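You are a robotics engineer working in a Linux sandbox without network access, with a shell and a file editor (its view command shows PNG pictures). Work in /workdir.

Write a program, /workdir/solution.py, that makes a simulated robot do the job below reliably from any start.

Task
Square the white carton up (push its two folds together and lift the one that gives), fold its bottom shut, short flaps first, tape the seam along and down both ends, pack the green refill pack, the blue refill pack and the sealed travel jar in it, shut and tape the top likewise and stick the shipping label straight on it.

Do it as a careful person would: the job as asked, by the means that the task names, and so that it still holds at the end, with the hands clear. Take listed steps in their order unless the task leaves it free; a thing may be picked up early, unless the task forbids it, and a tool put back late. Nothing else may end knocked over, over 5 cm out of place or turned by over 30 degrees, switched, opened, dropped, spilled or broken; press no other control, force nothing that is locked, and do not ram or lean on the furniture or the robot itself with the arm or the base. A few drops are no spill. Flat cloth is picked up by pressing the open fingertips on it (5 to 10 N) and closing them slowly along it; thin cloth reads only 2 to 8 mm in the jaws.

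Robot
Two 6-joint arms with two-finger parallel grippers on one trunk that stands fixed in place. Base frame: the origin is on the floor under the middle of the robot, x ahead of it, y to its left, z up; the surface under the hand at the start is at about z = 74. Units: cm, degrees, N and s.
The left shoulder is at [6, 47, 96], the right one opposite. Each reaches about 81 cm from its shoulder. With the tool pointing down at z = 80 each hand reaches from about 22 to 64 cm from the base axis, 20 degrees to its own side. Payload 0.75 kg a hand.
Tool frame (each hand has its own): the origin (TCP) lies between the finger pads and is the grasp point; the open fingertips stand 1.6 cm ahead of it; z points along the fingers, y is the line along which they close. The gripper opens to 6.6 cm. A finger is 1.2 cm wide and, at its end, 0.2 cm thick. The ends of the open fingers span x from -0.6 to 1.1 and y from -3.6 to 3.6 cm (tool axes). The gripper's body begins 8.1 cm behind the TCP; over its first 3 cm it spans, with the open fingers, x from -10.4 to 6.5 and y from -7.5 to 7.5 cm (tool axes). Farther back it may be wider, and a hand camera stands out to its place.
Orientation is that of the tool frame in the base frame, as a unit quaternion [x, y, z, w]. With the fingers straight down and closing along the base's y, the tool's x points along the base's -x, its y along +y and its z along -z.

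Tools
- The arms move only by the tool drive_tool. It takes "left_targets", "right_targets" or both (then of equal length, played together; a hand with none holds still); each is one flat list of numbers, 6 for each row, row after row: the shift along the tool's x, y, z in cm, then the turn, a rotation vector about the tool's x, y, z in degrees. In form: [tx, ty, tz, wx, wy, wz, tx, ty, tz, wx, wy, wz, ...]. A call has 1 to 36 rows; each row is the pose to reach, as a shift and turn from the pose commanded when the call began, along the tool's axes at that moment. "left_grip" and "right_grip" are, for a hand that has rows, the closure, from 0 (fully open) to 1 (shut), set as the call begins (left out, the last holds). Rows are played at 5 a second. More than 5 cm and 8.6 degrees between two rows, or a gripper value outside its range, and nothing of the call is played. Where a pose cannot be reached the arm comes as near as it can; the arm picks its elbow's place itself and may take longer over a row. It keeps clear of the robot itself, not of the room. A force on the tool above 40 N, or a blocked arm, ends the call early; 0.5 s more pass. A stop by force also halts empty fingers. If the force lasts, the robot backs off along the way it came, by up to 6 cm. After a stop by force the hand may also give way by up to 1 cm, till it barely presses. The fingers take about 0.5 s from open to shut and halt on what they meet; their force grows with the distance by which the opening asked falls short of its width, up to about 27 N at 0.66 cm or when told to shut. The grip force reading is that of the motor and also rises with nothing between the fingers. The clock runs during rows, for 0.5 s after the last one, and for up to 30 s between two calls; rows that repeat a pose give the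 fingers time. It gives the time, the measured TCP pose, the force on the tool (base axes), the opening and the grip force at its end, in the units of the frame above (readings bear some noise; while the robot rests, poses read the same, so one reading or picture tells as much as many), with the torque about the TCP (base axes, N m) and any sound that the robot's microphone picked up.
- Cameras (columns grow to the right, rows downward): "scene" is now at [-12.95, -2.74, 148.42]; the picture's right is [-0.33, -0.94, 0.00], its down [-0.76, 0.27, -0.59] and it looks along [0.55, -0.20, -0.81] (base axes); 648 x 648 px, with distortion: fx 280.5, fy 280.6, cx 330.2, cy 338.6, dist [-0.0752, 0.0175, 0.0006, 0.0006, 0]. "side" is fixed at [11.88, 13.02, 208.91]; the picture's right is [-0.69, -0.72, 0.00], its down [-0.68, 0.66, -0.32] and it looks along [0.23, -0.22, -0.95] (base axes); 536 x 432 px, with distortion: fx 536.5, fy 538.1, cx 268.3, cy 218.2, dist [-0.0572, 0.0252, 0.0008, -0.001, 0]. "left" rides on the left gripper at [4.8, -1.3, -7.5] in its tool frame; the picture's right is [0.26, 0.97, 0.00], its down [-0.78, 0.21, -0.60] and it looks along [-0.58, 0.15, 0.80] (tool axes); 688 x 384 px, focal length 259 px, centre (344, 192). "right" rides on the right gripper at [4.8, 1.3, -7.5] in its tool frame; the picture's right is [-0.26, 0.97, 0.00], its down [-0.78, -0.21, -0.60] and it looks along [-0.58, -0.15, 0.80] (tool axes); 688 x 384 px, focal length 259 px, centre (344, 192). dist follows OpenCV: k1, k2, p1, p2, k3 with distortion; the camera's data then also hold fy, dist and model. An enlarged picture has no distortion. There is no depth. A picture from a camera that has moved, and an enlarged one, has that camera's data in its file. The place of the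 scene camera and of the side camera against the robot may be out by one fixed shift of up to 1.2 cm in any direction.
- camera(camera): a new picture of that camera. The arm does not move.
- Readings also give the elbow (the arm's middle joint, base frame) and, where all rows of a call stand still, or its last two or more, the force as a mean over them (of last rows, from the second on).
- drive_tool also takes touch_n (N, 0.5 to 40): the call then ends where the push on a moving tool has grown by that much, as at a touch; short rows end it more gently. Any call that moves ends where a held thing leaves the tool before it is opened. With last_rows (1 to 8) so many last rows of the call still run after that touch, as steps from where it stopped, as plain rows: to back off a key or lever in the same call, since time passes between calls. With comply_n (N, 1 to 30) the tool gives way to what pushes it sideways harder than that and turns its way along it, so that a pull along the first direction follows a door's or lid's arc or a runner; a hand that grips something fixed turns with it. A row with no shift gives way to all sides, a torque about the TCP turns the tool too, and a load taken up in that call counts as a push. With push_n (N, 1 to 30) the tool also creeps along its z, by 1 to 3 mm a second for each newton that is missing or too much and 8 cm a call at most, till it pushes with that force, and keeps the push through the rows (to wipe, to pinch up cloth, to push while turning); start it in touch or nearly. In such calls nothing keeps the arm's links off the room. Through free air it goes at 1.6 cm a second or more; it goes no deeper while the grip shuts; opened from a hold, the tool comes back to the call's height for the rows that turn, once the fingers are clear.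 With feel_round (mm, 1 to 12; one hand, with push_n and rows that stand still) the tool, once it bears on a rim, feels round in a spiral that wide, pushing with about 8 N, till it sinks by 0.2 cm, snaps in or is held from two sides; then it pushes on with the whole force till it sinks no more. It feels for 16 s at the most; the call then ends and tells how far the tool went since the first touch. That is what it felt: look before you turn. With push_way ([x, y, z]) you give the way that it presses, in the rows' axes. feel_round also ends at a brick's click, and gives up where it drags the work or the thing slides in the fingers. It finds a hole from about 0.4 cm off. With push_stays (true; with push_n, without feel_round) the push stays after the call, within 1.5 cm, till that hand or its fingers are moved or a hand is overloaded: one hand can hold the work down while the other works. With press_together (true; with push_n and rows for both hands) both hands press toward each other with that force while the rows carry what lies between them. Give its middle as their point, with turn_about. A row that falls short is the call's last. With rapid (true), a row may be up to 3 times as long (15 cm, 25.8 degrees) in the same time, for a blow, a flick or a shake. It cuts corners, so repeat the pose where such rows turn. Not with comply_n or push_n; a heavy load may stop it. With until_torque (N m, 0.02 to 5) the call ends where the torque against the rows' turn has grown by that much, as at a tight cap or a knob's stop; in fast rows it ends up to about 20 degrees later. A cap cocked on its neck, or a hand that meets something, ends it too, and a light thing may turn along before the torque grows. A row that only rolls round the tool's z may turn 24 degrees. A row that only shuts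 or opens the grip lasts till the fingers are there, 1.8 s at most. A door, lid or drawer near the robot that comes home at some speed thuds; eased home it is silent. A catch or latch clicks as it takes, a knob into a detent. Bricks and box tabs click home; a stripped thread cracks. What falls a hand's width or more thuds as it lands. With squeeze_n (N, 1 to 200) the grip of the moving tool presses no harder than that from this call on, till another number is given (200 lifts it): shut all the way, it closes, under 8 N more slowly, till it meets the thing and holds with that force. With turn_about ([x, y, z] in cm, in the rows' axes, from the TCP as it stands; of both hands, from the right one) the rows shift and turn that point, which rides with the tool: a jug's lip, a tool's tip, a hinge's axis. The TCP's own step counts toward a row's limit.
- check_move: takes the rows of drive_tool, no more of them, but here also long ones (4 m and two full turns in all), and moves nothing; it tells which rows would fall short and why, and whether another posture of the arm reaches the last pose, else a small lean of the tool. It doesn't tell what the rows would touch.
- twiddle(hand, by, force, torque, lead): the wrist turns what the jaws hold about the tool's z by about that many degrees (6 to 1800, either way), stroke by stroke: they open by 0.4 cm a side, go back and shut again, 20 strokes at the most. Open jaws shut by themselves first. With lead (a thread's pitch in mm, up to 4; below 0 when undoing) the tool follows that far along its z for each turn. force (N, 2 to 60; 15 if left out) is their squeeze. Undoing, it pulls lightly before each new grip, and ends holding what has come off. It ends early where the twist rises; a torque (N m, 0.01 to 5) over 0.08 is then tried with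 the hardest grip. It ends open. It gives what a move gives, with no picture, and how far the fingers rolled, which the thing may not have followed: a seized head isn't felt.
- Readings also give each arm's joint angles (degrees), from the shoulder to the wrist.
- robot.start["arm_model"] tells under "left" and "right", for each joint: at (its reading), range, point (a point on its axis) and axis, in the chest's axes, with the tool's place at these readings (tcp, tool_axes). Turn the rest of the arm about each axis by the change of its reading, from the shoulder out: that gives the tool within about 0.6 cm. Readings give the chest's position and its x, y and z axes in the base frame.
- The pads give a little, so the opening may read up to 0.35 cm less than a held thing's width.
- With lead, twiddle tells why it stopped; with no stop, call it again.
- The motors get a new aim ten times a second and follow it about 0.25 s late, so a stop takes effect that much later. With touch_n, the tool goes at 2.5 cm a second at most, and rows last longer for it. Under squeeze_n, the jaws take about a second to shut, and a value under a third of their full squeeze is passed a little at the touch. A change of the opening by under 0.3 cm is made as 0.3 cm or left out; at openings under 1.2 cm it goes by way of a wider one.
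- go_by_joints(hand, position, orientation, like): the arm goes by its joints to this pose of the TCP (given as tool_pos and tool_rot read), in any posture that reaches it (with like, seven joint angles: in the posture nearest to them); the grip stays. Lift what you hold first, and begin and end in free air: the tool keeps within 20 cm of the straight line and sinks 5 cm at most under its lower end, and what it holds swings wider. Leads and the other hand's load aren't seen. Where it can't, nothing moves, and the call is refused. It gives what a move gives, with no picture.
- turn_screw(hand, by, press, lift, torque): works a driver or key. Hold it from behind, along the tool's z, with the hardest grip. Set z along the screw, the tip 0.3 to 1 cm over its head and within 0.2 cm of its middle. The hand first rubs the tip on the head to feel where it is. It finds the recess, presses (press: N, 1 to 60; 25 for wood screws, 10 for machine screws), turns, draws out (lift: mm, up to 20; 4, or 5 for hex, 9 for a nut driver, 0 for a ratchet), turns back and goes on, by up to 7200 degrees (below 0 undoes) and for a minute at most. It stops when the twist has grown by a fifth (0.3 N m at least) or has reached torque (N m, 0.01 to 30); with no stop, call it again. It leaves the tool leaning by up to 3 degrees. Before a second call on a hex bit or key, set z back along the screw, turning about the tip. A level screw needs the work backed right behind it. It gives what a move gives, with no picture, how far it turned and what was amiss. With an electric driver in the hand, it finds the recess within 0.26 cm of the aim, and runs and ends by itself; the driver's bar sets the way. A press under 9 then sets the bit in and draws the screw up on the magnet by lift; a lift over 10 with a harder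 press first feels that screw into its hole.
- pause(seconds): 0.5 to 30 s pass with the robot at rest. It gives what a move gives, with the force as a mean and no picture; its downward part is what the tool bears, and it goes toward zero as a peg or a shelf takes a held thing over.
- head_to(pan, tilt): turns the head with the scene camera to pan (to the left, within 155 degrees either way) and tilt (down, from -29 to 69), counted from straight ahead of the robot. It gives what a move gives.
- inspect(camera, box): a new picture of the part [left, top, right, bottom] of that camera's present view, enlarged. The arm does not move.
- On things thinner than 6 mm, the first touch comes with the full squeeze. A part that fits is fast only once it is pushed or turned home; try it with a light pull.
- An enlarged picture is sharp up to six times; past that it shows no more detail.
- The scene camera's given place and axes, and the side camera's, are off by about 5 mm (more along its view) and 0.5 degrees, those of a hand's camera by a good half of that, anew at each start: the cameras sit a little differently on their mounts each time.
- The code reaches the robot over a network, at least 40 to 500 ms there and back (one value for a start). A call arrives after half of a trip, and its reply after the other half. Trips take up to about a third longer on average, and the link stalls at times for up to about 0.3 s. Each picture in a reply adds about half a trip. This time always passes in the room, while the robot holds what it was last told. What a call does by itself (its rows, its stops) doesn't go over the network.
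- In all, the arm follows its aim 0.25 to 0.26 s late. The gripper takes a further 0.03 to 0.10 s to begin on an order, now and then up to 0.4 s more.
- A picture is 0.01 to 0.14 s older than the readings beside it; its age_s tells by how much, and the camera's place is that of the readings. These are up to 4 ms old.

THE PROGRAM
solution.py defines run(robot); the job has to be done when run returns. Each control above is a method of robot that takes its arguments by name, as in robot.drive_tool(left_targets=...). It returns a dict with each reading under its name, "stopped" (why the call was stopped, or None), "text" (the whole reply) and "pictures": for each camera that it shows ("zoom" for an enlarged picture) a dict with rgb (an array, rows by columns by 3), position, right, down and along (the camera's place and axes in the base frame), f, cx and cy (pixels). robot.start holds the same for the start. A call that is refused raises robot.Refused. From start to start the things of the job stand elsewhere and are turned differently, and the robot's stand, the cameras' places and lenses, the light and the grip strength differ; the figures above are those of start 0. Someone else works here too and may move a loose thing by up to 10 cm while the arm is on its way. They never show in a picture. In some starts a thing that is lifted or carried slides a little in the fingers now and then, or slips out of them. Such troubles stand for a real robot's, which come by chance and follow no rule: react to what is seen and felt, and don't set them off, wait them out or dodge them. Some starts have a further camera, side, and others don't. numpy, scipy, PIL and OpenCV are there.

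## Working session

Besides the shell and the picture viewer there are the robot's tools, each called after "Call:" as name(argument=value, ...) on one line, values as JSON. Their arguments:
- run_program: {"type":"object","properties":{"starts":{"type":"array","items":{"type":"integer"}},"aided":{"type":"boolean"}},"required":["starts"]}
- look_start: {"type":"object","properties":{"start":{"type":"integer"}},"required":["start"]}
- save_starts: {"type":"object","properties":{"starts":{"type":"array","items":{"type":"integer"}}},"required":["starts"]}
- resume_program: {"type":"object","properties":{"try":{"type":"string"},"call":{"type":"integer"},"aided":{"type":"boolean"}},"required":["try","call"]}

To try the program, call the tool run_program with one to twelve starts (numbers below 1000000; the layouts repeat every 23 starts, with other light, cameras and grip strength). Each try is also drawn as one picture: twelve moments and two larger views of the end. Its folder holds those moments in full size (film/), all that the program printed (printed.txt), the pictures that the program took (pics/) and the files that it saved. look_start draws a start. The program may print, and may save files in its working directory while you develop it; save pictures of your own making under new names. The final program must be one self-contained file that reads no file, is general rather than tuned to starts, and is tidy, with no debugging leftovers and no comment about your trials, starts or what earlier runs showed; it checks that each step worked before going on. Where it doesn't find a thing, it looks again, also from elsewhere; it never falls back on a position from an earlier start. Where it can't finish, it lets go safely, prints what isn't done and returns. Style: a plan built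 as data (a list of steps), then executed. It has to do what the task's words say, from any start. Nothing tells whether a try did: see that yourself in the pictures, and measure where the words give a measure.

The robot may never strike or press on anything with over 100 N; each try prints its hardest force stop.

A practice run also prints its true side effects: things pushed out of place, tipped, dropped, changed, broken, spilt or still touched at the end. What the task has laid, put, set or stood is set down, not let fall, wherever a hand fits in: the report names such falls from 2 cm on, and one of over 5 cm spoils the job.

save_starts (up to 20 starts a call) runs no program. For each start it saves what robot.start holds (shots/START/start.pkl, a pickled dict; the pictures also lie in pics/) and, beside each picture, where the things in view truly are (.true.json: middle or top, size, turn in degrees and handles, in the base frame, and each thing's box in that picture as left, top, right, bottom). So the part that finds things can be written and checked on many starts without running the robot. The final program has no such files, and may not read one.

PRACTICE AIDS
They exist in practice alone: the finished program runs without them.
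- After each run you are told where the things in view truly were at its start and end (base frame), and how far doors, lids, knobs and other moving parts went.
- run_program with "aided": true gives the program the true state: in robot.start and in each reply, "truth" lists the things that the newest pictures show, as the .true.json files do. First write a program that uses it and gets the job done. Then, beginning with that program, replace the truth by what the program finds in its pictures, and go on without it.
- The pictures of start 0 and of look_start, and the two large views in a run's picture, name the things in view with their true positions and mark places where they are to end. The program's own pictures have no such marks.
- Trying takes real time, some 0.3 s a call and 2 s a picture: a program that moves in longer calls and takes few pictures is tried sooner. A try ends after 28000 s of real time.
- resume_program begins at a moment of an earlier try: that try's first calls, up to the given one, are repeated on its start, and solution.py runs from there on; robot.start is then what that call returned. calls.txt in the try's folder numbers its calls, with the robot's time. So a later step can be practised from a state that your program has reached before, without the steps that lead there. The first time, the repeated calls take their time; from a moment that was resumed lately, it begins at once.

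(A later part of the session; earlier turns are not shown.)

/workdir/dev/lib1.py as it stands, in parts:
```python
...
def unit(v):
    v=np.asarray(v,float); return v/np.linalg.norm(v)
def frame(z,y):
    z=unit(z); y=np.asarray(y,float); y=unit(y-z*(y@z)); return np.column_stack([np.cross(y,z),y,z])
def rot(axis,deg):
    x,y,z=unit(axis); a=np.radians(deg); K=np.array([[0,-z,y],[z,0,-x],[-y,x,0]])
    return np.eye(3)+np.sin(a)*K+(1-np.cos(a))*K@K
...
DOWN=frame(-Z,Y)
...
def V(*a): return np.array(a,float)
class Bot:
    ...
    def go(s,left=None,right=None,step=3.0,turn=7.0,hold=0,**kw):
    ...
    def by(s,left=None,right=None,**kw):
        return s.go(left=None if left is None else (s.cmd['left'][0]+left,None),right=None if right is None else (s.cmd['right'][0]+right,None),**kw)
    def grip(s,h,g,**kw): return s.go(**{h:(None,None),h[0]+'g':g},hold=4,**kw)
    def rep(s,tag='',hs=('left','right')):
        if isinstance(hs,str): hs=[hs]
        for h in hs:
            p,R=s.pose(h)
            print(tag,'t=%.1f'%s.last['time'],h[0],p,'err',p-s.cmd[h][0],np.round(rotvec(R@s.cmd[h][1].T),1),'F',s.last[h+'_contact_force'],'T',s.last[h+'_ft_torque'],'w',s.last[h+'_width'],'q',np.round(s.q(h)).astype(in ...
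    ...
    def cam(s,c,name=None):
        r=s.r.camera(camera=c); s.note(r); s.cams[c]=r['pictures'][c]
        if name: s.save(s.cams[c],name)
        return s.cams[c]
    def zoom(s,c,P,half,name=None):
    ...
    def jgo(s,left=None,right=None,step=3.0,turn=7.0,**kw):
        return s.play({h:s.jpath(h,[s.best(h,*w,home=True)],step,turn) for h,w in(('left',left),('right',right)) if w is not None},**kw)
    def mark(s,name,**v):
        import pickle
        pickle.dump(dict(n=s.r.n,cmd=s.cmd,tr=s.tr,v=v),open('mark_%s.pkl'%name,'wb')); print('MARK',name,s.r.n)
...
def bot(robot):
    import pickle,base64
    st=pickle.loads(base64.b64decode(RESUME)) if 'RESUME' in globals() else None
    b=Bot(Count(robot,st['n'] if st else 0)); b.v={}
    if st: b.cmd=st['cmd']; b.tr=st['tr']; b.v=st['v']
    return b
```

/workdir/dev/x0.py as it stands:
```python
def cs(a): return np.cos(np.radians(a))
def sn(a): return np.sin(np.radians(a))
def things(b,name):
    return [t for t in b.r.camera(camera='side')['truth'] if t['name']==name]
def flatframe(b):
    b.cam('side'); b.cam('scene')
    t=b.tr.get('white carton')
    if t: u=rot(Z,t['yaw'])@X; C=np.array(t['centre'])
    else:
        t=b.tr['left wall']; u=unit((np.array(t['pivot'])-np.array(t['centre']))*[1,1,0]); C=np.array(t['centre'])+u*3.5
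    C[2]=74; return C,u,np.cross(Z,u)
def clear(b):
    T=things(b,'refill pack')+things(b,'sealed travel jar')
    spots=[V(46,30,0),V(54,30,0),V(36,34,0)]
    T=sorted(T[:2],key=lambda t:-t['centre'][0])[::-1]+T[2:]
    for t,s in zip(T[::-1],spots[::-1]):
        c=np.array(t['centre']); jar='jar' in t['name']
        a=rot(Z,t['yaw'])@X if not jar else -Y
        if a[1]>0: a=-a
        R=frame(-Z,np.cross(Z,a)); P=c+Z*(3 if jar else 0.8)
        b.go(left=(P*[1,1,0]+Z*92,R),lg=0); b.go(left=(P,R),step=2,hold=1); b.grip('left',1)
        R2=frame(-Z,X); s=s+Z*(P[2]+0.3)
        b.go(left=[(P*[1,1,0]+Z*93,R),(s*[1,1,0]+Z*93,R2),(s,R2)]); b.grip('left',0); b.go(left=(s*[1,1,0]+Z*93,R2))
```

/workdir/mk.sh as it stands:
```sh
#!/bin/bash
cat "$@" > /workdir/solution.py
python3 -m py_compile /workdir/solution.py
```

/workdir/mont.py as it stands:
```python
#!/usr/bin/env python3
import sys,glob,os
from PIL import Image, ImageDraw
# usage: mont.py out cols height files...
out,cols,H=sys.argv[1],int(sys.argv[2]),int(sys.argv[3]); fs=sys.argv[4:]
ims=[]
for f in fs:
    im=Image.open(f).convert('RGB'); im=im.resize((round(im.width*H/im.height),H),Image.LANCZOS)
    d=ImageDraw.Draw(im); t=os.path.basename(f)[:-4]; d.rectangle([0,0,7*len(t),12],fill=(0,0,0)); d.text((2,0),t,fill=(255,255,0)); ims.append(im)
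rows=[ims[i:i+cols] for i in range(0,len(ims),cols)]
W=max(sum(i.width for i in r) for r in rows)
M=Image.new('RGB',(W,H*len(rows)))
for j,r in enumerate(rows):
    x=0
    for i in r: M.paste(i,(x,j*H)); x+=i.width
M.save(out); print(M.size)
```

```bash
cd /workdir && head -14 runs/020_start16/printed.txt | cut -c1-220; python3 mont.py tmp/m.png 3 400 runs/020_start16/v0[1-9]*.png
```

```text
seek left [0.5  0.49 0.56 0.51 0.46 0.13 0.  ]
seek t=61.6 l [39.3   2.41 75.48] err [ 1.01 -0.25  2.05] [-0.8 -1.8  0.2] F [-10.4, 11.8, 16.6] T [0.19, 0.04, -0.04] w 0.0 q [ 45  44  99  99  24 -37]
TEXT ['stopped in row 3 (right hand): the force on the tool passed its limit at 40 N (the readings are from after the stop); the commanded pose is now the measured one']
seek right [0.   0.01]
seek t=64.6 r [ 46.23 -40.09  79.55] err [ 0.04 -0.01  0.99] [-0.1 -0.1 -0. ] F [-7.9, 0.8, 16.1] T [-1.39, -0.39, -0.28] w 0.0 q [-10  37 102  48  66 -49]
C 0.3686291501015262 4.418629150101523
touch 2.0 [40.5, -11.3, 74.2] -81.0 0 Fr [10.1, -4.3, 1.3] err [ 0.38 -0.73  0.01]
C 24.0 0.0 2.0 [40.5, -11.3, 74.2] -81.0 0 Fr [8.8, -4.2, 2.3] err [ 0.31 -0.75  0.02]
C 23.0 0.0 2.0 [40.5, -11.3, 74.2] -81.0 0 Fr [9.3, -3.9, 2.3] err [ 0.33 -0.77  0.02]
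C 23.0 3.0 2.0 [40.5, -11.3, 74.2] -81.0 0 Fr [8.7, -0.1, -7.0] err [-0.12 -0.07 -0.6 ]
C 22.5 6.0 2.0 [40.5, -11.3, 74.2] -81.0 0 Fr [7.3, 0.3, -6.3] err [-0.21 -0.16 -0.65]
C 21.5 8.0 2.0 [40.5, -11.3, 74.2] -81.0 0 Fr [5.2, -0.3, -5.7] err [-0.27 -0.18 -0.68]
TEXT ['stopped in row 15 (right hand): the force on the tool passed its limit at 40 N (the readings are from after the stop); the commanded pose is now the measured one']
seek left [0.57 0.5  0.53 0.49 0.51 0.44 0.02 0.01]
(1200, 1200)
```

View /workdir/tmp/m.png

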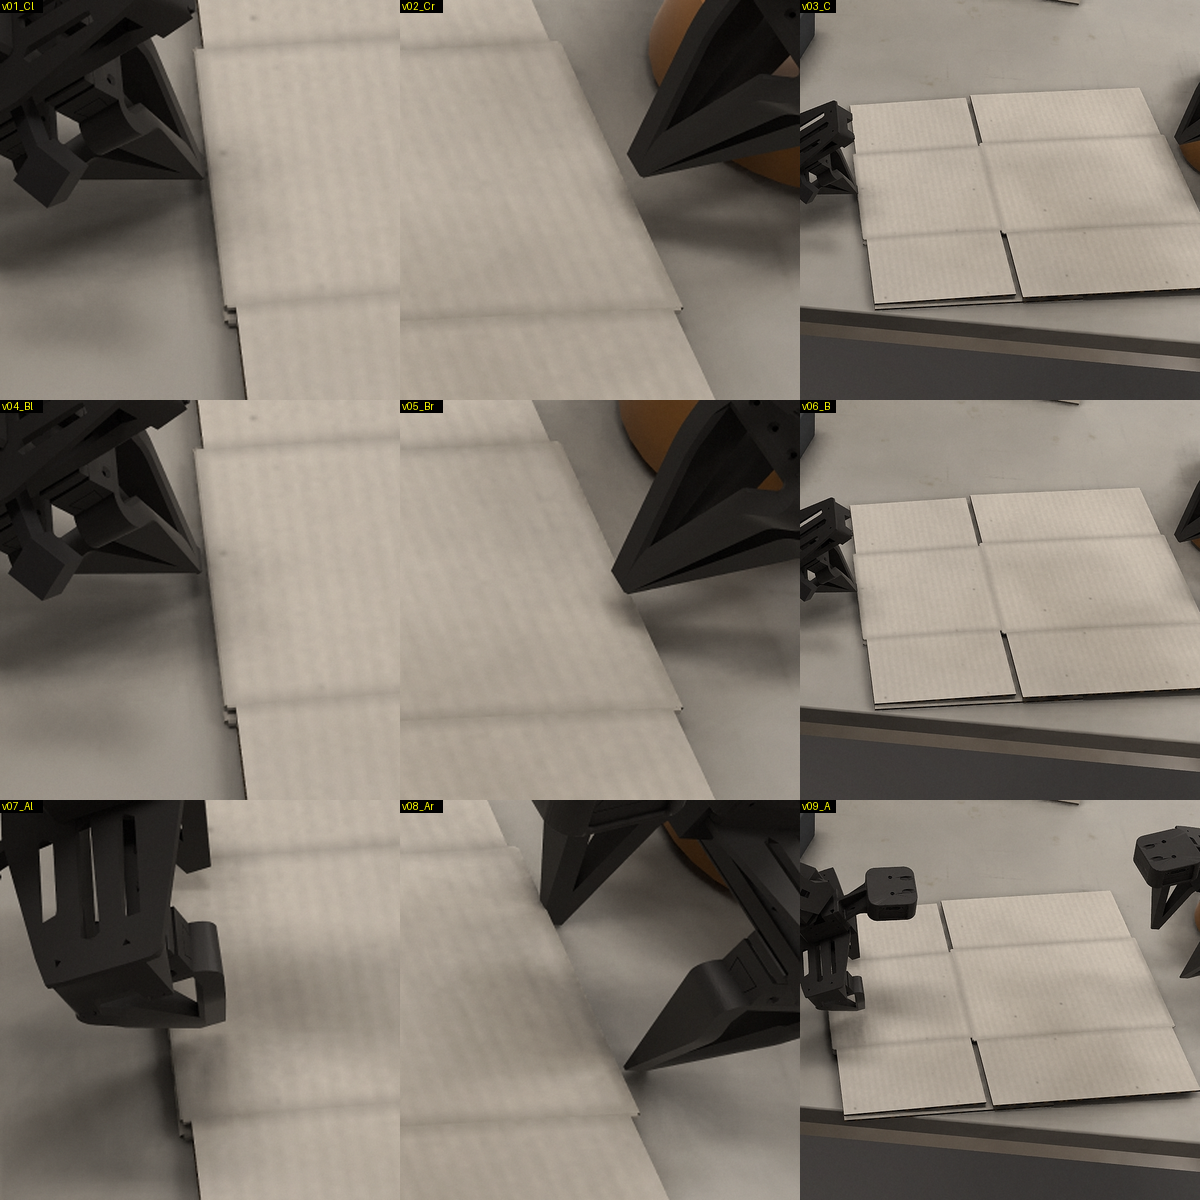

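```bash
cd /workdir && cat >> dev/x0.py <<'E'
def sync(b,h):
    p,R=b.pose(h)
    b.last=b.r.go_by_joints(hand=h,position=[float(x) for x in p],orientation=[float(x) for x in Rot.from_matrix(R).as_quat()],like=b.last[h+'_joint angles']); b.cmd[h]=(p,R)
def touch(b,h,d,dist,F=5,step=0.3):
    d=unit(d); p0,R=b.cmd[h]
    b.go(**{h:(p0+d*dist,R)},step=step,touch_n=F)
    if b.last['stopped']: b.cmd[h]=(p0+d*((b.pose(h)[0]-p0)@d),R)
    return bool(b.last['stopped'])
E
cat > dev/e10.py <<'E'
def run(robot):
    b=bot(robot); sync(b,'left'); sync(b,'right')
    def pose(h,tip,tilt,mode,u):
        v=np.cross(Z,u); s=1 if h=='left' else -1
        z=-Z*cs(tilt)+s*u*sn(tilt)
        R=frame(z,v*s) if mode=='v' else frame(z,np.cross(z,-v))
        return np.array(tip)-1.6*z,R
    def ang(tag):
        b.cam('side'); t=b.tr['left wall']; c=b.tr['white carton']
        print(tag,t['now'],c['centre'],c['yaw'],c['tilt'],'Fr',b.last['right_contact_force'],'err',b.pose('right')[0]-b.cmd['right'][0]); return t['now']
    for name,(tl,ml,gl,dl),(tr,mr,gr,dr) in VARS:
        C,u,v=flatframe(b)
        L=lambda p:pose('left',p,tl,ml,u); Rr=lambda p:pose('right',p,tr,mr,u)
        b.jgo(left=L(C-u*13+Z*12),right=Rr(C+u*28+Z*12),lg=gl,rg=gr)
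        b.go(left=L(C-u*13+Z*2),right=Rr(C+u*28+Z*2),step=2)
        touch(b,'left',-Z,4); touch(b,'right',-Z,4); b.rep('table')
        zl=b.pose('left')[0][2]-L(V(0,0,0))[0][2]-74; zr=b.pose('right')[0][2]-Rr(V(0,0,0))[0][2]-74
        print(name,zl,zr)
        b.go(left=L(C-u*11.3+Z*(zl+dl)),right=Rr(C+u*25.5+Z*(zr+dr)),step=0.5); ang('touch'); b.rep('')
        b.zoom('scene',C-u*11,5,name+'l'); b.zoom('scene',C+u*26,5,name+'r')
        a=0
        for d,z in ((24.5,0),(24,1.5),(23.5,3),(22.5,6),(21.5,8),(20,10),(19,12)):
            b.go(right=Rr(C+u*d+Z*(zr+dr+z)),step=0.7); a=ang('%s %.1f %.1f'%(name,d,z))
            if a>4 or b.last['stopped']: break
        b.zoom('scene',C+u*5,22,name)
        if a>4: break
        b.go(right=[Rr(C+u*25+Z*(zr+dr+0.5)),Rr(C+u*28+Z*1.5)],step=1); b.by(left=Z*10-u*2,right=Z*10); sync(b,'left'); sync(b,'right')
VARS=[('D',(50,'v',0,-0.5),(20,'v',0,-0.3)),('A',(25,'v',0,-0.5),(20,'v',0,-0.3))]
E
./mk.sh dev/lib1.py dev/gun0.py dev/x0.py dev/e10.py
```

```text
(no output)
```

Call:
resume_program(try="017_start16", call=23, aided=true)

```text
start 16: the program ran to its end; ended at 110 s after 60 calls; force stops 0; side effects: none; picture: runs/021_start16/film.png
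truly, at the start (base frame, cm): white carton middle [40.5, -11.3, 74.2], turned -81.0 degrees; refill pack middle [32.1, 13.5, 76.0], turned -77.0 degrees; white carton inside top [35.1, -12.2, 81.8], turned -81.0 degrees; refill pack middle [44.0, 13.0, 76.0], turned -51.0 degrees; sealed travel jar middle [36.9, 30.3, 79.1], turned 163.0 degrees; shipping label middle [58.4, 15.1, 81.5], turned -108.0 degrees; white carton left bottom flap middle [30.6, -9.3, 74.8], turned to 0.0 degrees (shut 90.0, open 0.0); white carton front bottom flap middle [30.7, -12.8, 74.2], turned to 0.0 degrees (shut 90.0, open 0.0); white carton left wall middle [40.0, -7.8, 74.8], turned to 2.0 degrees (shut 90.0, open 0.0); white carton back bottom flap middle [33.0, -27.6, 75.1], turned to 0.0 degrees (shut 90.0, open 0.0); white carton back wall middle [42.8, -26.1, 75.1], turned to 178.0 degrees (shut 90.0, open 0.0); white carton left top flap middle [49.3, -6.4, 74.8], turned to 0.0 degrees (shut 90.0, open 0.0); white carton front top flap middle [50.3, -9.8, 74.2], turned to 0.0 degrees (shut 90.0, open 0.0); white carton back top flap middle [52.6, -24.6, 75.1], turned to 0.0 degrees (shut 90.0, open 0.0)
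truly, at the end (base frame, cm): white carton middle [40.1, -9.8, 74.2], turned -79.0 degrees; refill pack middle [46.2, 30.3, 76.0], turned -90.0 degrees; white carton inside top [34.7, -10.9, 81.8], turned -79.0 degrees; refill pack middle [54.0, 30.2, 76.0], turned -90.0 degrees; sealed travel jar middle [38.9, 35.2, 79.1], turned 164.0 degrees; shipping label middle [58.4, 15.1, 81.5], turned -108.0 degrees; white carton left wall middle [39.4, -6.4, 74.8], turned to 2.0 degrees (shut 90.0, open 0.0); blue tape gun middle [47.5, -49.7, 76.9], turned 25.0 degrees; white carton right wall middle [43.8, -28.0, 74.4], turned to 2.0 degrees (shut 90.0, open 0.0); white carton left bottom flap middle [30.1, -8.3, 74.8], turned to 0.0 degrees (shut 90.0, open 0.0); white carton left top flap middle [48.7, -4.5, 74.8], turned to 0.0 degrees (shut 90.0, open 0.0); white carton right bottom flap middle [34.5, -29.9, 74.4], turned to -0.0 degrees (shut 90.0, open 0.0); white carton back wall middle [43.1, -24.5, 75.1], turned to 178.0 degrees (shut 90.0, open 0.0); white carton right top flap middle [53.1, -26.1, 74.4], turned to -0.0 degrees (shut 90.0, open 0.0); white carton front bottom flap middle [30.4, -11.8, 74.2], turned to 0.0 degrees (shut 90.0, open 0.0); white carton back bottom flap middle [33.4, -26.5, 75.1], turned to 0.0 degrees (shut 90.0, open 0.0)
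truly, parts that move: white carton left bottom flap turns from 90 (shut) to 0 (open) degrees: 0 at the start, 0 to 0 on the way, 0 at the end; white carton front bottom flap turns from 90 (shut) to 0 (open) degrees: 0 at the start, 0 to 0 on the way, 0 at the end; white carton left wall turns from 90 (shut) to 0 (open) degrees: 2 at the start, 2 to 2 on the way, 2 at the end; white carton back bottom flap turns from 90 (shut) to 0 (open) degrees: 0 at the start, 0 to 0 on the way, 0 at the end; white carton back wall turns from 90 (shut) to 0 (open) degrees: 178 at the start, 178 to 178 on the way, 178 at the end; white carton left top flap turns from 90 (shut) to 0 (open) degrees: 0 at the start, 0 to 0 on the way, 0 at the end; white carton front top flap turns from 90 (shut) to 0 (open) degrees: 0 at the start, 0 to 0 on the way, 0 at the end; white carton back top flap turns from 90 (shut) to 0 (open) degrees: 0 at the start, 0 to 0 on the way, 0 at the end
 45   44  100  105   28 -131]
 t=60.3 r [ 44.59 -37.18  76.93] err [ 0.02 -0.15  0.23] [-0.3  0.1 -0.2] F [4.9, 0.0, -0.1] T [0.02, 0.23, 0.2] w 6.61 q [   4   31  109   28   45 -115]
D 24.5 0.0 2.0 [40.0, -10.0, 74.2] -79.0 0 Fr [5.4, -3.3, 0.1] err [ 0.16 -0.75  0.2 ]
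D 24.0 1.5 2.0 [40.0, -10.1, 74.2] -79.0 0 Fr [7.2, 1.0, -8.0] err [-0.27 -0.03 -0.41]
D 23.5 3.0 2.0 [40.0, -10.1, 74.2] -79.0 0 Fr [6.0, 1.5, -7.3] err [-0.34 -0.1  -0.43]
D 22.5 6.0 2.0 [40.0, -10.1, 74.2] -79.0 0 Fr [-0.1, -0.7, -7.5] err [-0.69 -0.19 -0.65]
D 21.5 8.0 2.0 [40.0, -10.1, 74.2] -79.0 0 Fr [-0.6, 0.4, -7.6] err [-0.58 -0.16 -0.66]
D 20.0 10.0 2.0 [40.0, -10.1, 74.2] -79.0 0 Fr [-1.1, -0.5, -7.7] err [-0.49 -0.15 -0.71]
D 19.0 12.0 2.0 [40.0, -10.1, 74.2] -79.0 0 Fr [-0.7, -0.2, -7.6] err [-0.48 -0.16 -0.69]
TEXT ["stopped in row 7 (left hand): the force on the tool changed by as much as was asked; the commanded pose now lies on the row's line, as far along as the tool got"]
TEXT ["stopped in row 5 (right hand): the force on the tool changed by as much as was asked; the commanded pose now lies on the row's line, as far along as the tool got"]
table t=87.9 l [37.3   3.53 75.82] err [-0.09  0.21  0.  ] [ 0.4  0.4 -0.3] F [-1.4, 2.5, 0.2] T [-0.15, -0.19, 0.18] w 6.58 q [ 50  42  92  26  28 -51]
table t=87.9 r [ 45.22 -38.12  76.53] err [-0.23  0.    0.  ] [-0.1  0.7 -0.1] F [-1.2, -0.2, -2.6] T [-0.03, -0.26, -0.13] w 6.61 q [   3   33  107   27   48 -117]
A 0.3699075407413517 1.0264918067425413
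touch 2.0 [39.9, -9.8, 74.2] -78.0 0 Fr [7.0, -2.6, -2.0] err [ 0.2  -0.87  0.18]
 t=89.8 l [37.93  2.16 75.82] err [0.22 0.5  0.5 ] [0.2 0.3 0.2] F [-9.9, 13.3, 7.9] T [-0.15, -0.38, 0.25] w 6.55 q [ 50  44  88  24  29 -48]
 t=89.8 r [ 45.17 -36.54  76.41] err [ 0.2  -0.87  0.18] [-0.4  0.6 -1.3] F [7.0, -2.6, -2.0] T [0.01, 0.31, 0.06] w 6.58 q [   6   33  107   28   46 -114]
A 24.5 0.0 2.0 [39.9, -9.9, 74.2] -78.0 0 Fr [7.2, -5.4, -0.7] err [ 0.42 -1.79  0.12]
A 24.0 1.5 2.0 [39.9, -9.9, 74.4] -78.0 1 Fr [7.7, -6.9, -8.0] err [ 0.43 -2.14 -0.49]
A 23.5 3.0 2.0 [40.0, -9.8, 74.9] -78.0 4 Fr [7.5, -8.3, -7.0] err [ 0.49 -2.45 -0.44]
A 22.5 6.0 2.0 [39.9, -9.7, 75.7] -79.0 8 Fr [0.8, -9.9, -6.6] err [ 0.45 -2.97 -0.61]
A 21.5 8.0 2.0 [40.0, -9.6, 76.4] -78.0 12 Fr [-0.3, -13.2, -4.2] err [ 0.68 -3.5  -0.54]
A 20.0 10.0 2.0 [40.2, -9.3, 77.0] -78.0 15 Fr [0.5, -16.9, -2.1] err [ 1.05 -4.29 -0.43]
A 19.0 12.0 2.0 [40.3, -9.1, 77.6] -78.0 18 Fr [0.5, -18.8, -0.9] err [ 1.27 -4.54 -0.46]
```

```bash
cd /workdir && cat > dev/e11.py <<'E'
def run(robot):
    b=bot(robot)
    C=V(49.02,-15.38,74); u=unit([0.122,-0.9925,0]); v=np.cross(Z,u); zl=74.21; zr=73.52
    def hand(h,tip,tilt):
        s=1 if h=='left' else -1
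        z=-Z*np.cos(np.radians(tilt))+s*u*np.sin(np.radians(tilt))
        R=frame(z,v*s); return np.array(tip)-1.6*z,R
    def arc(th): 
        p=C+u*(10.5+14.6*cs(th))+Z*14.2*sn(th); p[2]+=zr-74; return p
    Lp=C-u*11.0; Lp[2]=zl
    b.cmd={'left':hand('left',Lp,25),'right':hand('right',arc(40),36)}
    def ang(tag):
        b.cam('side'); t=b.tr['left wall']; c=b.tr['white carton']
        print(tag,b.last['time'],t['now'],c['centre'],c['yaw'],c['tilt'],'Fr',b.last['right_contact_force'],'Fl',b.last['left_contact_force'],'err',b.pose('right')[0]-b.cmd['right'][0]); return t['now']
    b.cam('scene'); ang('0')
    b.zoom('scene',b.pose('right')[0]-u*1,6,'r'); b.cam('right','rc'); b.cam('left','lc')
    for th in (45,50,55,60):
        b.go(right=hand('right',arc(th),20+th*0.4),step=0.7); ang(th); a=ang(th)
        if a>2.5: break
    b.zoom('scene',b.pose('right')[0]-u*1,6,'r'); b.cam('right','rc'); b.cam('left','lc')
    for i in range(4):
        robot.pause(seconds=1); ang('p')
E
./mk.sh dev/lib1.py dev/gun0.py dev/x0.py dev/e11.py
```

```text
(no output)
```

Call:
resume_program(try="014_start8", call=27, aided=true)

```text
start 8: the program crashed; ended at 32 s after 2 calls; force stops 0; side effects: order box is still touched; order box right is still touched; order box back is still touched; order box left is still touched; picture: runs/022_start8/film.png
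truly, at the start (base frame, cm): refill pack middle [28.0, 1.1, 76.0], turned -72.0 degrees; white carton inside top [43.6, -16.0, 81.8], turned -83.0 degrees; refill pack middle [37.4, 7.6, 76.0], turned -89.0 degrees; sealed travel jar middle [37.5, 25.2, 79.1], turned -176.0 degrees; shipping label middle [47.3, 14.7, 81.5], turned -108.0 degrees; label feeder middle [49.8, 13.9, 77.7], turned -108.0 degrees; white carton left bottom flap middle [39.2, -13.0, 74.8], turned to 0.0 degrees (shut 90.0, open 0.0); white carton front bottom flap middle [39.2, -16.6, 74.2], turned to 0.0 degrees (shut 90.0, open 0.0); white carton left wall middle [48.6, -11.9, 74.8], turned to 2.0 degrees (shut 90.0, open 0.0); white carton back bottom flap middle [41.0, -31.5, 75.1], turned to 0.0 degrees (shut 90.0, open 0.0)
truly, at the end (base frame, cm): refill pack middle [28.0, 1.1, 76.0], turned -72.0 degrees; white carton inside top [43.8, -13.3, 84.3], turned -84.0 degrees; refill pack middle [37.4, 7.6, 76.0], turned -89.0 degrees; sealed travel jar middle [37.5, 25.2, 79.1], turned -176.0 degrees; shipping label middle [47.3, 14.7, 81.5], turned -108.0 degrees; white carton left wall middle [49.0, -10.9, 76.6], turned to 2.0 degrees (shut 90.0, open 0.0); white carton right wall middle [51.1, -32.4, 81.2], turned to 2.0 degrees (shut 90.0, open 0.0); white carton left top flap middle [58.5, -10.0, 76.6], turned to 0.0 degrees (shut 90.0, open 0.0); white carton right top flap middle [60.6, -31.5, 81.2], turned to -0.0 degrees (shut 90.0, open 0.0); white carton left bottom flap middle [39.6, -11.9, 76.7], turned to 0.0 degrees (shut 90.0, open 0.0); white carton back wall middle [50.8, -28.8, 81.0], turned to 178.0 degrees (shut 90.0, open 0.0); white carton right bottom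 flap middle [41.7, -33.3, 81.3], turned to -0.0 degrees (shut 90.0, open 0.0); white carton front top flap middle [59.2, -13.6, 76.7], turned to 0.0 degrees (shut 90.0, open 0.0); white carton front bottom flap middle [39.5, -15.4, 76.8], turned to 0.0 degrees (shut 90.0, open 0.0); white carton back top flap middle [60.6, -27.9, 81.0], turned to 0.0 degrees (shut 90.0, open 0.0); blue tape gun middle [50.1, -56.1, 76.9], turned 20.0 degrees
truly, parts that move: white carton left bottom flap turns from 90 (shut) to 0 (open) degrees: 0 at the start, 0 to 0 on the way, 0 at the end; white carton front bottom flap turns from 90 (shut) to 0 (open) degrees: 0 at the start, 0 to 0 on the way, 0 at the end; white carton left wall turns from 90 (shut) to 0 (open) degrees: 2 at the start, 2 to 2 on the way, 2 at the end; white carton back bottom flap turns from 90 (shut) to 0 (open) degrees: 0 at the start, 0 to 0 on the way, 0 at the end; white carton back wall turns from 90 (shut) to 0 (open) degrees: 178 at the start, 178 to 178 on the way, 178 at the end; white carton back top flap turns from 90 (shut) to 0 (open) degrees: 0 at the start, 0 to 0 on the way, 0 at the end; white carton left top flap turns from 90 (shut) to 0 (open) degrees: 0 at the start, 0 to 0 on the way, 0 at the end; white carton front top flap turns from 90 (shut) to 0 (open) degrees: 0 at the start, 0 to 0 on the way, 0 at the end
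Traceback (most recent call last):
  File "solution.py", line 238, in run
    b.cam('scene'); ang('0')
                    ~~~^^^^^
  File "solution.py", line 236, in ang
    b.cam('side'); t=b.tr['left wall']; c=b.tr['white carton']
                                          ~~~~^^^^^^^^^^^^^^^^
KeyError: 'white carton'
```

```bash
cd /workdir && sed -i "s/c=b.tr\['white carton'\]/c=b.tr.get('white carton',dict(centre=0,yaw=0,tilt=0))/" dev/e11.py && ./mk.sh dev/lib1.py dev/gun0.py dev/x0.py dev/e11.py
```

```text
(no output)
```

Call:
resume_program(try="014_start8", call=27, aided=true)

```text
start 8: the program ran to its end; ended at 51 s after 28 calls; force stops 0; side effects: order box is still touched; order box right is still touched; order box back is still touched; order box left is still touched; picture: runs/023_start8/film.png
truly, at the start (base frame, cm): refill pack middle [28.0, 1.1, 76.0], turned -72.0 degrees; white carton inside top [43.6, -16.0, 81.8], turned -83.0 degrees; refill pack middle [37.4, 7.6, 76.0], turned -89.0 degrees; sealed travel jar middle [37.5, 25.2, 79.1], turned -176.0 degrees; shipping label middle [47.3, 14.7, 81.5], turned -108.0 degrees; label feeder middle [49.8, 13.9, 77.7], turned -108.0 degrees; white carton left bottom flap middle [39.2, -13.0, 74.8], turned to 0.0 degrees (shut 90.0, open 0.0); white carton front bottom flap middle [39.2, -16.6, 74.2], turned to 0.0 degrees (shut 90.0, open 0.0); white carton left wall middle [48.6, -11.9, 74.8], turned to 2.0 degrees (shut 90.0, open 0.0); white carton back bottom flap middle [41.0, -31.5, 75.1], turned to 0.0 degrees (shut 90.0, open 0.0)
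truly, at the end (base frame, cm): white carton middle [49.9, -14.0, 77.3], turned -84.0 degrees; refill pack middle [28.0, 1.1, 76.0], turned -72.0 degrees; white carton inside top [44.2, -12.5, 84.7], turned -84.0 degrees; refill pack middle [37.4, 7.6, 76.0], turned -89.0 degrees; sealed travel jar middle [37.5, 25.2, 79.1], turned -176.0 degrees; shipping label middle [47.3, 14.7, 81.5], turned -108.0 degrees; white carton left wall middle [49.4, -9.9, 78.2], turned to 12.5 degrees (shut 90.0, open 0.0); white carton right wall middle [51.7, -31.2, 83.9], turned to 12.5 degrees (shut 90.0, open 0.0); white carton left top flap middle [58.9, -8.9, 78.2], turned to 0.0 degrees (shut 90.0, open 0.0); white carton left bottom flap middle [40.0, -10.9, 78.3], turned to 0.0 degrees (shut 90.0, open 0.0); white carton right top flap middle [61.1, -30.2, 83.8], turned to -0.0 degrees (shut 90.0, open 0.0); white carton back wall middle [51.2, -27.0, 84.8], turned to 167.5 degrees (shut 90.0, open 0.0); white carton right bottom flap middle [42.2, -32.1, 83.9], turned to -0.0 degrees (shut 90.0, open 0.0); white carton front top flap middle [59.7, -13.0, 77.3], turned to 0.0 degrees (shut 90.0, open 0.0); white carton front bottom flap middle [40.0, -15.0, 77.3], turned to 0.0 degrees (shut 90.0, open 0.0); white carton back top flap middle [61.1, -26.0, 84.7], turned to 0.0 degrees (shut 90.0, open 0.0)
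truly, parts that move: white carton left bottom flap turns from 90 (shut) to 0 (open) degrees: 0 at the start, 0 to 0 on the way, 0 at the end; white carton front bottom flap turns from 90 (shut) to 0 (open) degrees: 0 at the start, 0 to 0 on the way, 0 at the end; white carton left wall turns from 90 (shut) to 0 (open) degrees: 2 at the start, 2 to 12.5 on the way, 12.5 at the end; white carton back bottom flap turns from 90 (shut) to 0 (open) degrees: 0 at the start, 0 to 0 on the way, 0 at the end; white carton right wall turns from 90 (shut) to 0 (open) degrees: 2 at the start, 2 to 12.5 on the way, 12.5 at the end; white carton left top flap turns from 90 (shut) to 0 (open) degrees: 0 at the start, 0 to 0 on the way, 0 at the end; white carton right top flap turns from 90 (shut) to 0 (open) degrees: -0 at the start, -0 to -0 on the way, -0 at the end; white carton back wall turns from 90 (shut) to 0 (open) degrees: 178 at the start, 167.5 to 178 on the way, 167.5 at the end
0 31.3 2.0 [49.4, -14.5, 76.8] -84.0 13 Fr [0.3, -6.4, -5.5] Fl [-10.1, 13.7, 4.8] err [-0.18 -1.94 -1.18]
45 34.8 2.0 [49.5, -14.4, 77.1] -84.0 15 Fr [1.2, -8.2, -4.4] Fl [-8.5, 11.5, 4.9] err [ 0.02 -2.44 -1.25]
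45 34.8 2.0 [49.5, -14.4, 77.1] -84.0 15 Fr [1.2, -8.2, -4.4] Fl [-8.5, 11.5, 4.9] err [ 0.02 -2.44 -1.25]
50 36.6 2.0 [49.6, -14.2, 77.4] -84.0 16 Fr [2.4, -10.2, -4.1] Fl [-8.0, 10.6, 5.5] err [ 0.32 -2.91 -1.16]
50 36.6 2.0 [49.6, -14.2, 77.4] -84.0 16 Fr [2.4, -10.2, -4.1] Fl [-8.0, 10.6, 5.5] err [ 0.32 -2.91 -1.16]
55 38.4 2.1 [49.7, -14.0, 77.7] -84.0 18 Fr [8.8, -10.9, -2.8] Fl [-5.9, 10.7, 6.0] err [ 0.68 -3.33 -0.81]
55 38.4 2.1 [49.7, -14.0, 77.7] -84.0 18 Fr [8.8, -10.9, -2.8] Fl [-5.9, 10.7, 6.0] err [ 0.68 -3.33 -0.81]
60 40.2 10.1 [49.9, -14.0, 77.4] -84.0 16 Fr [9.8, -12.2, -1.2] Fl [-6.3, 11.8, 7.6] err [ 0.94 -3.76 -0.62]
60 40.2 10.2 [49.9, -14.0, 77.4] -84.0 16 Fr [9.8, -12.2, -1.2] Fl [-6.3, 11.8, 7.6] err [ 0.94 -3.76 -0.62]
p 40.2 11.2 [49.9, -14.0, 77.4] -84.0 16 Fr [9.8, -12.2, -1.2] Fl [-6.3, 11.8, 7.6] err [ 0.94 -3.76 -0.62]
p 40.2 11.7 [49.9, -14.0, 77.3] -84.0 16 Fr [9.8, -12.2, -1.2] Fl [-6.3, 11.8, 7.6] err [ 0.94 -3.76 -0.62]
p 40.2 12.1 [49.9, -14.0, 77.3] -84.0 16 Fr [9.8, -12.2, -1.2] Fl [-6.3, 11.8, 7.6] err [ 0.94 -3.76 -0.62]
p 40.2 12.5 [49.9, -14.0, 77.3] -84.0 16 Fr [9.8, -12.2, -1.2] Fl [-6.3, 11.8, 7.6] err [ 0.94 -3.76 -0.62]
```

```bash
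cd /workdir && python3 mont.py tmp/m.png 3 330 runs/023*/v0[1-9]*.png
```

```text
(1512, 660)
```

View /workdir/tmp/m.png

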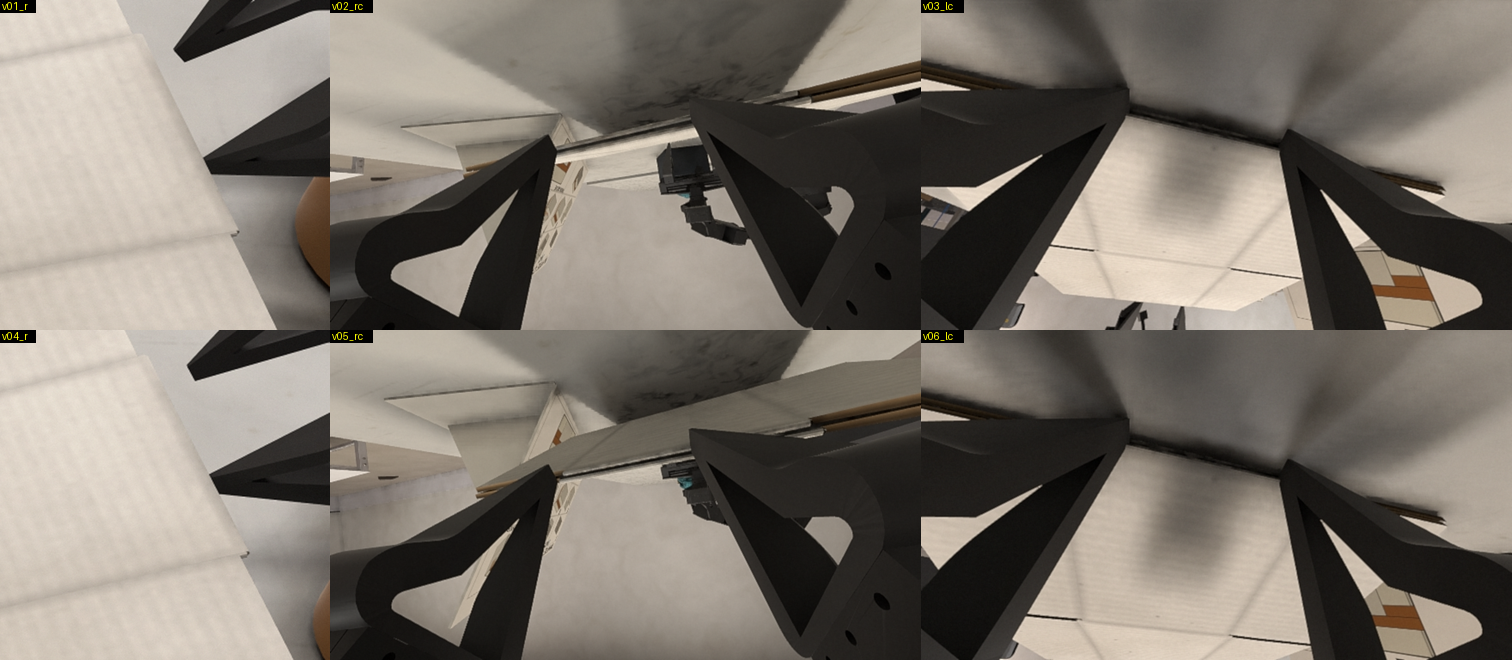

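```bash
cd /workdir && cat > dev/e12.py <<'E'
def run(robot):
    b=bot(robot)
    b.go(right=([32,-45,100],DOWN))
    T=[t for t in things(b,'refill pack') if t['centre'][1]<20]
    for t in T:
        c=np.array(t['centre']); a=rot(Z,t['yaw'])@X
        if a[0]<0: a=-a
        R=frame(-Z,np.cross(Z,a)); P=c+Z*0.8
        b.go(left=(P*[1,1,0]+Z*92,R),lg=0); b.go(left=(P,R),step=2,hold=1); b.grip('left',1)
        s=V(48,30,P[2]+0.3)
        b.go(left=[(P*[1,1,0]+Z*93,R),(s*[1,1,0]+Z*93,R),(s,R)]); b.grip('left',0); b.go(left=(s*[1,1,0]+Z*93,R))
    b.mark('cleared')
    def pose(h,tip,tilt,mode,u):
        v=np.cross(Z,u); s=1 if h=='left' else -1
        z=-Z*cs(tilt)+s*u*sn(tilt)
        R=frame(z,v*s) if mode=='v' else frame(z,np.cross(z,-v))
        return np.array(tip)-1.6*z+(3.3*R[:,1] if mode=='p' else 0),R
    def ang(tag):
        b.cam('side'); t=b.tr['left wall']; c=b.tr['white carton']
        print(tag,t['now'],c['centre'],c['yaw'],c['tilt'],'Fr',b.last['right_contact_force'],'Fl',b.last['left_contact_force'],'err',b.pose('right')[0]-b.cmd['right'][0]); return t['now']
    C,u,v=flatframe(b)
    L=lambda p:pose('left',p,35,'v',u); Rr=lambda p:pose('right',p,10,'p',u)
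    b.jgo(left=L(C-u*13+Z*12),right=Rr(C+u*27.5+Z*12),lg=0,rg=0)
    b.go(left=L(C-u*13+Z*2),right=Rr(C+u*27.5+Z*2),step=2)
    touch(b,'left',-Z,4); touch(b,'right',-Z,4); b.rep('table')
    zl=b.pose('left')[0][2]-L(V(0,0,0))[0][2]-74; zr=b.pose('right')[0][2]-Rr(V(0,0,0))[0][2]-74
    b.go(left=L(C-u*11+Z*(zl-0.5)),right=Rr(C+u*24.5+Z*(zr-0.3)),step=0.5); ang('touch')
    b.mark('touch',C=C,u=u,v=v,zl=zl,zr=zr)
    for d,z in ((24,0),(23.5,3),(23,6),(22,6),(21,6),(20,6),(19,6),(18,6)):
        b.go(right=Rr(C+u*d+Z*(zr+z)),step=0.5); a=ang('%.1f %.1f'%(d,z))
        if a>4 or b.last['stopped']: break
    b.zoom('scene',C+u*5,22,'end')
E
./mk.sh dev/lib1.py dev/gun0.py dev/x0.py dev/e12.py
```

```text
(no output)
```

Call:
run_program(starts=[18], aided=true)

```text
start 18: the program ran to its end; ended at 56 s after 33 calls; force stops 0; side effects: none; picture: runs/024_start18/film.png
truly, at the start (base frame, cm): white carton middle [32.3, -8.5, 74.2], turned -80.0 degrees; refill pack middle [31.3, 12.2, 76.0], turned -168.0 degrees; white carton inside top [27.0, -9.5, 81.8], turned -80.0 degrees; refill pack middle [24.9, 40.0, 76.0], turned 179.0 degrees; sealed travel jar middle [31.0, 32.4, 79.1], turned -84.0 degrees; shipping label middle [47.2, 11.5, 81.5], turned -94.0 degrees; white carton left wall middle [31.7, -5.0, 74.8], turned to 2.0 degrees (shut 90.0, open 0.0); white carton left bottom flap middle [22.4, -6.7, 74.8], turned to 0.0 degrees (shut 90.0, open 0.0); white carton front bottom flap middle [22.6, -10.3, 74.2], turned to 0.0 degrees (shut 90.0, open 0.0); white carton left top flap middle [41.0, -3.3, 74.8], turned to 0.0 degrees (shut 90.0, open 0.0); white carton front top flap middle [42.1, -6.7, 74.2], turned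 to 0.0 degrees (shut 90.0, open 0.0); label feeder middle [49.8, 11.3, 77.7], turned -94.0 degrees; white carton back wall middle [35.0, -23.2, 75.1], turned to 178.0 degrees (shut 90.0, open 0.0); white carton back bottom flap middle [25.3, -25.0, 75.1], turned to 0.0 degrees (shut 90.0, open 0.0); white carton back top flap middle [44.7, -21.5, 75.1], turned to 0.0 degrees (shut 90.0, open 0.0)
truly, at the end (base frame, cm): white carton middle [32.3, -8.5, 74.2], turned -80.0 degrees; refill pack middle [48.6, 29.9, 76.0], turned -168.0 degrees; white carton inside top [27.0, -9.5, 81.8], turned -80.0 degrees; refill pack middle [24.9, 40.0, 76.0], turned 179.0 degrees; sealed travel jar middle [31.0, 32.4, 79.1], turned -84.0 degrees; shipping label middle [47.2, 11.5, 81.5], turned -94.0 degrees; white carton left wall middle [31.7, -5.0, 74.8], turned to 2.0 degrees (shut 90.0, open 0.0); white carton back wall middle [35.0, -23.2, 75.1], turned to 178.0 degrees (shut 90.0, open 0.0); white carton left top flap middle [41.0, -3.3, 74.8], turned to 0.0 degrees (shut 90.0, open 0.0); white carton back top flap middle [44.7, -21.5, 75.1], turned to 0.0 degrees (shut 90.0, open 0.0); white carton back bottom flap middle [25.3, -25.0, 75.1], turned to 0.0 degrees (shut 90.0, open 0.0); white carton left bottom flap middle [22.4, -6.7, 74.8], turned to 0.0 degrees (shut 90.0, open 0.0); white carton front top flap middle [42.1, -6.7, 74.2], turned to 0.0 degrees (shut 90.0, open 0.0); white carton front bottom flap middle [22.6, -10.3, 74.2], turned to 0.0 degrees (shut 90.0, open 0.0); label feeder middle [49.8, 11.3, 77.7], turned -94.0 degrees; blue tape gun middle [36.3, -44.2, 76.9], turned 18.0 degrees
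truly, parts that move: white carton left wall turns from 90 (shut) to 0 (open) degrees: 2 at the start, 2 to 2 on the way, 2 at the end; white carton left bottom flap turns from 90 (shut) to 0 (open) degrees: 0 at the start, 0 to 0 on the way, 0 at the end; white carton front bottom flap turns from 90 (shut) to 0 (open) degrees: 0 at the start, 0 to 0 on the way, 0 at the end; white carton left top flap turns from 90 (shut) to 0 (open) degrees: 0 at the start, 0 to 0 on the way, 0 at the end; white carton front top flap turns from 90 (shut) to 0 (open) degrees: 0 at the start, 0 to 0 on the way, 0 at the end; white carton back wall turns from 90 (shut) to 0 (open) degrees: 178 at the start, 178 to 178 on the way, 178 at the end; white carton back bottom flap turns from 90 (shut) to 0 (open) degrees: 0 at the start, 0 to 0 on the way, 0 at the end; white carton back top flap turns from 90 (shut) to 0 (open) degrees: 0 at the start, 0 to 0 on the way, 0 at the end
MARK cleared 8
TEXT ["stopped in row 8 (left hand): the force on the tool changed by as much as was asked; the commanded pose now lies on the row's line, as far along as the tool got"]
TEXT ["stopped in row 7 (right hand): the force on the tool changed by as much as was asked; the commanded pose now lies on the row's line, as far along as the tool got"]
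table t=33.9 l [30.04  5.22 76.01] err [0.16 0.01 0.04] [ 0.3 -0.   0.1] F [0.0, 2.4, 1.9] T [-0.01, 0.11, -0.13] w 6.56 q [  54   34  114   87   14 -109]
table t=33.9 r [ 37.15 -31.54  78.04] err [0.59 1.12 0.  ] [ 1.3 -1.7  0.7] F [0.5, 0.8, -4.2] T [0.01, -0.23, -0.08] w 6.58 q [ 20  20 124  20  33  -7]
touch 2.0 [32.3, -8.5, 74.2] -80.0 0 Fr [-6.6, -3.9, 3.4] Fl [-6.2, 13.1, 11.7] err [0.32 0.78 0.37]
MARK touch 16
24.0 0.0 2.0 [32.3, -8.5, 74.2] -80.0 0 Fr [-5.7, -3.0, -0.5] Fl [-5.1, 11.2, 10.1] err [0.35 0.72 0.13]
23.5 3.0 2.0 [32.3, -8.5, 74.2] -80.0 0 Fr [-1.0, 0.0, -8.9] Fl [-3.3, 10.3, 9.5] err [ 0.06  0.55 -0.48]
23.0 6.0 2.0 [32.3, -8.5, 74.2] -80.0 0 Fr [-0.1, -0.2, -8.0] Fl [-4.0, 8.4, 8.5] err [-0.02  0.44 -0.51]
22.0 6.0 2.0 [32.3, -8.5, 74.2] -80.0 0 Fr [-3.1, -2.4, -5.0] Fl [-3.1, 7.9, 7.8] err [ 0.07  0.47 -0.2 ]
21.0 6.0 2.0 [32.3, -8.5, 74.2] -80.0 0 Fr [-5.3, -3.0, -2.5] Fl [-2.4, 7.2, 8.2] err [0.12 0.5  0.12]
20.0 6.0 2.0 [32.3, -8.5, 74.2] -80.0 0 Fr [-7.6, -5.1, 1.3] Fl [-2.7, 8.0, 8.7] err [0.22 0.55 0.35]
19.0 6.0 2.0 [32.3, -8.5, 74.2] -80.0 0 Fr [-7.2, -5.3, 0.3] Fl [-2.3, 8.1, 8.2] err [0.16 0.5  0.31]
18.0 6.0 2.0 [32.3, -8.5, 74.2] -80.0 0 Fr [-7.7, -5.0, 1.2] Fl [-3.2, 7.6, 7.4] err [0.19 0.52 0.4 ]
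```

```bash
cd /workdir && cat >> dev/x0.py <<'E'
def drag(b,C1,yaw1):
    C,u,v=flatframe(b); u1=rot(Z,yaw1)@X
    def P(C,u,z): return (C+u*9+Z*(z+1.6),frame(-Z,-u))
    b.go(right=P(C,u,10),rg=0); b.go(right=P(C,u,3),step=2); touch(b,'right',-Z,4); z=b.pose('right')[0][2]-1.6-74
    b.go(right=P(C,u,z-1.5),step=0.5); b.rep('press','right')
    b.go(right=P(C1,u1,z-1.5),step=1,turn=3); b.rep('dragged','right'); b.go(right=P(C1,u1,10))
    print('drag',z,C1,yaw1,flatframe(b)[0],b.tr['white carton']['yaw'])
E
cat > dev/e12.py <<'E'
def run(robot):
    b=bot(robot); sync(b,'left'); sync(b,'right')
    drag(b,V(35,-5,74),-95)
    b.mark('dragged')
    def pose(h,tip,tilt,mode,u):
        v=np.cross(Z,u); s=1 if h=='left' else -1
        z=-Z*cs(tilt)+s*u*sn(tilt)
        R=frame(z,v*s) if mode=='v' else frame(z,np.cross(z,-v))
        return np.array(tip)-1.6*z+(3.3*R[:,1] if mode=='p' else 0),R
    def ang(tag):
        b.cam('side'); t=b.tr['left wall']; c=b.tr['white carton']
        print(tag,t['now'],c['centre'],c['yaw'],c['tilt'],'Fr',b.last['right_contact_force'],'Fl',b.last['left_contact_force'],'err',b.pose('right')[0]-b.cmd['right'][0]); return t['now']
    C,u,v=flatframe(b)
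    L=lambda p:pose('left',p,35,'v',u); Rr=lambda p:pose('right',p,18,'p',u)
    b.jgo(left=L(C-u*13+Z*12),right=Rr(C+u*27.5+Z*12),lg=0,rg=0)
    b.go(left=L(C-u*13+Z*2),right=Rr(C+u*27.5+Z*2),step=2)
    touch(b,'left',-Z,4); touch(b,'right',-Z,4); b.rep('table')
    zl=b.pose('left')[0][2]-L(V(0,0,0))[0][2]-74; zr=b.pose('right')[0][2]-Rr(V(0,0,0))[0][2]-74
    b.go(left=L(C-u*11+Z*(zl-0.5)),right=Rr(C+u*24.5+Z*(zr-0.3)),step=0.5); ang('touch')
    b.mark('touch',C=C,u=u,v=v,zl=zl,zr=zr)
    for d,z in ((24,0),(23.5,3),(23,6),(22,6),(21,6),(20,6),(19,6),(18,6)):
        b.go(right=Rr(C+u*d+Z*(zr+z)),step=0.5); a=ang('%.1f %.1f'%(d,z))
        if a>4 or b.last['stopped']: break
    b.zoom('scene',C+u*5,22,'end')
E
./mk.sh dev/lib1.py dev/gun0.py dev/x0.py dev/e12.py
```

```text
(no output)
```

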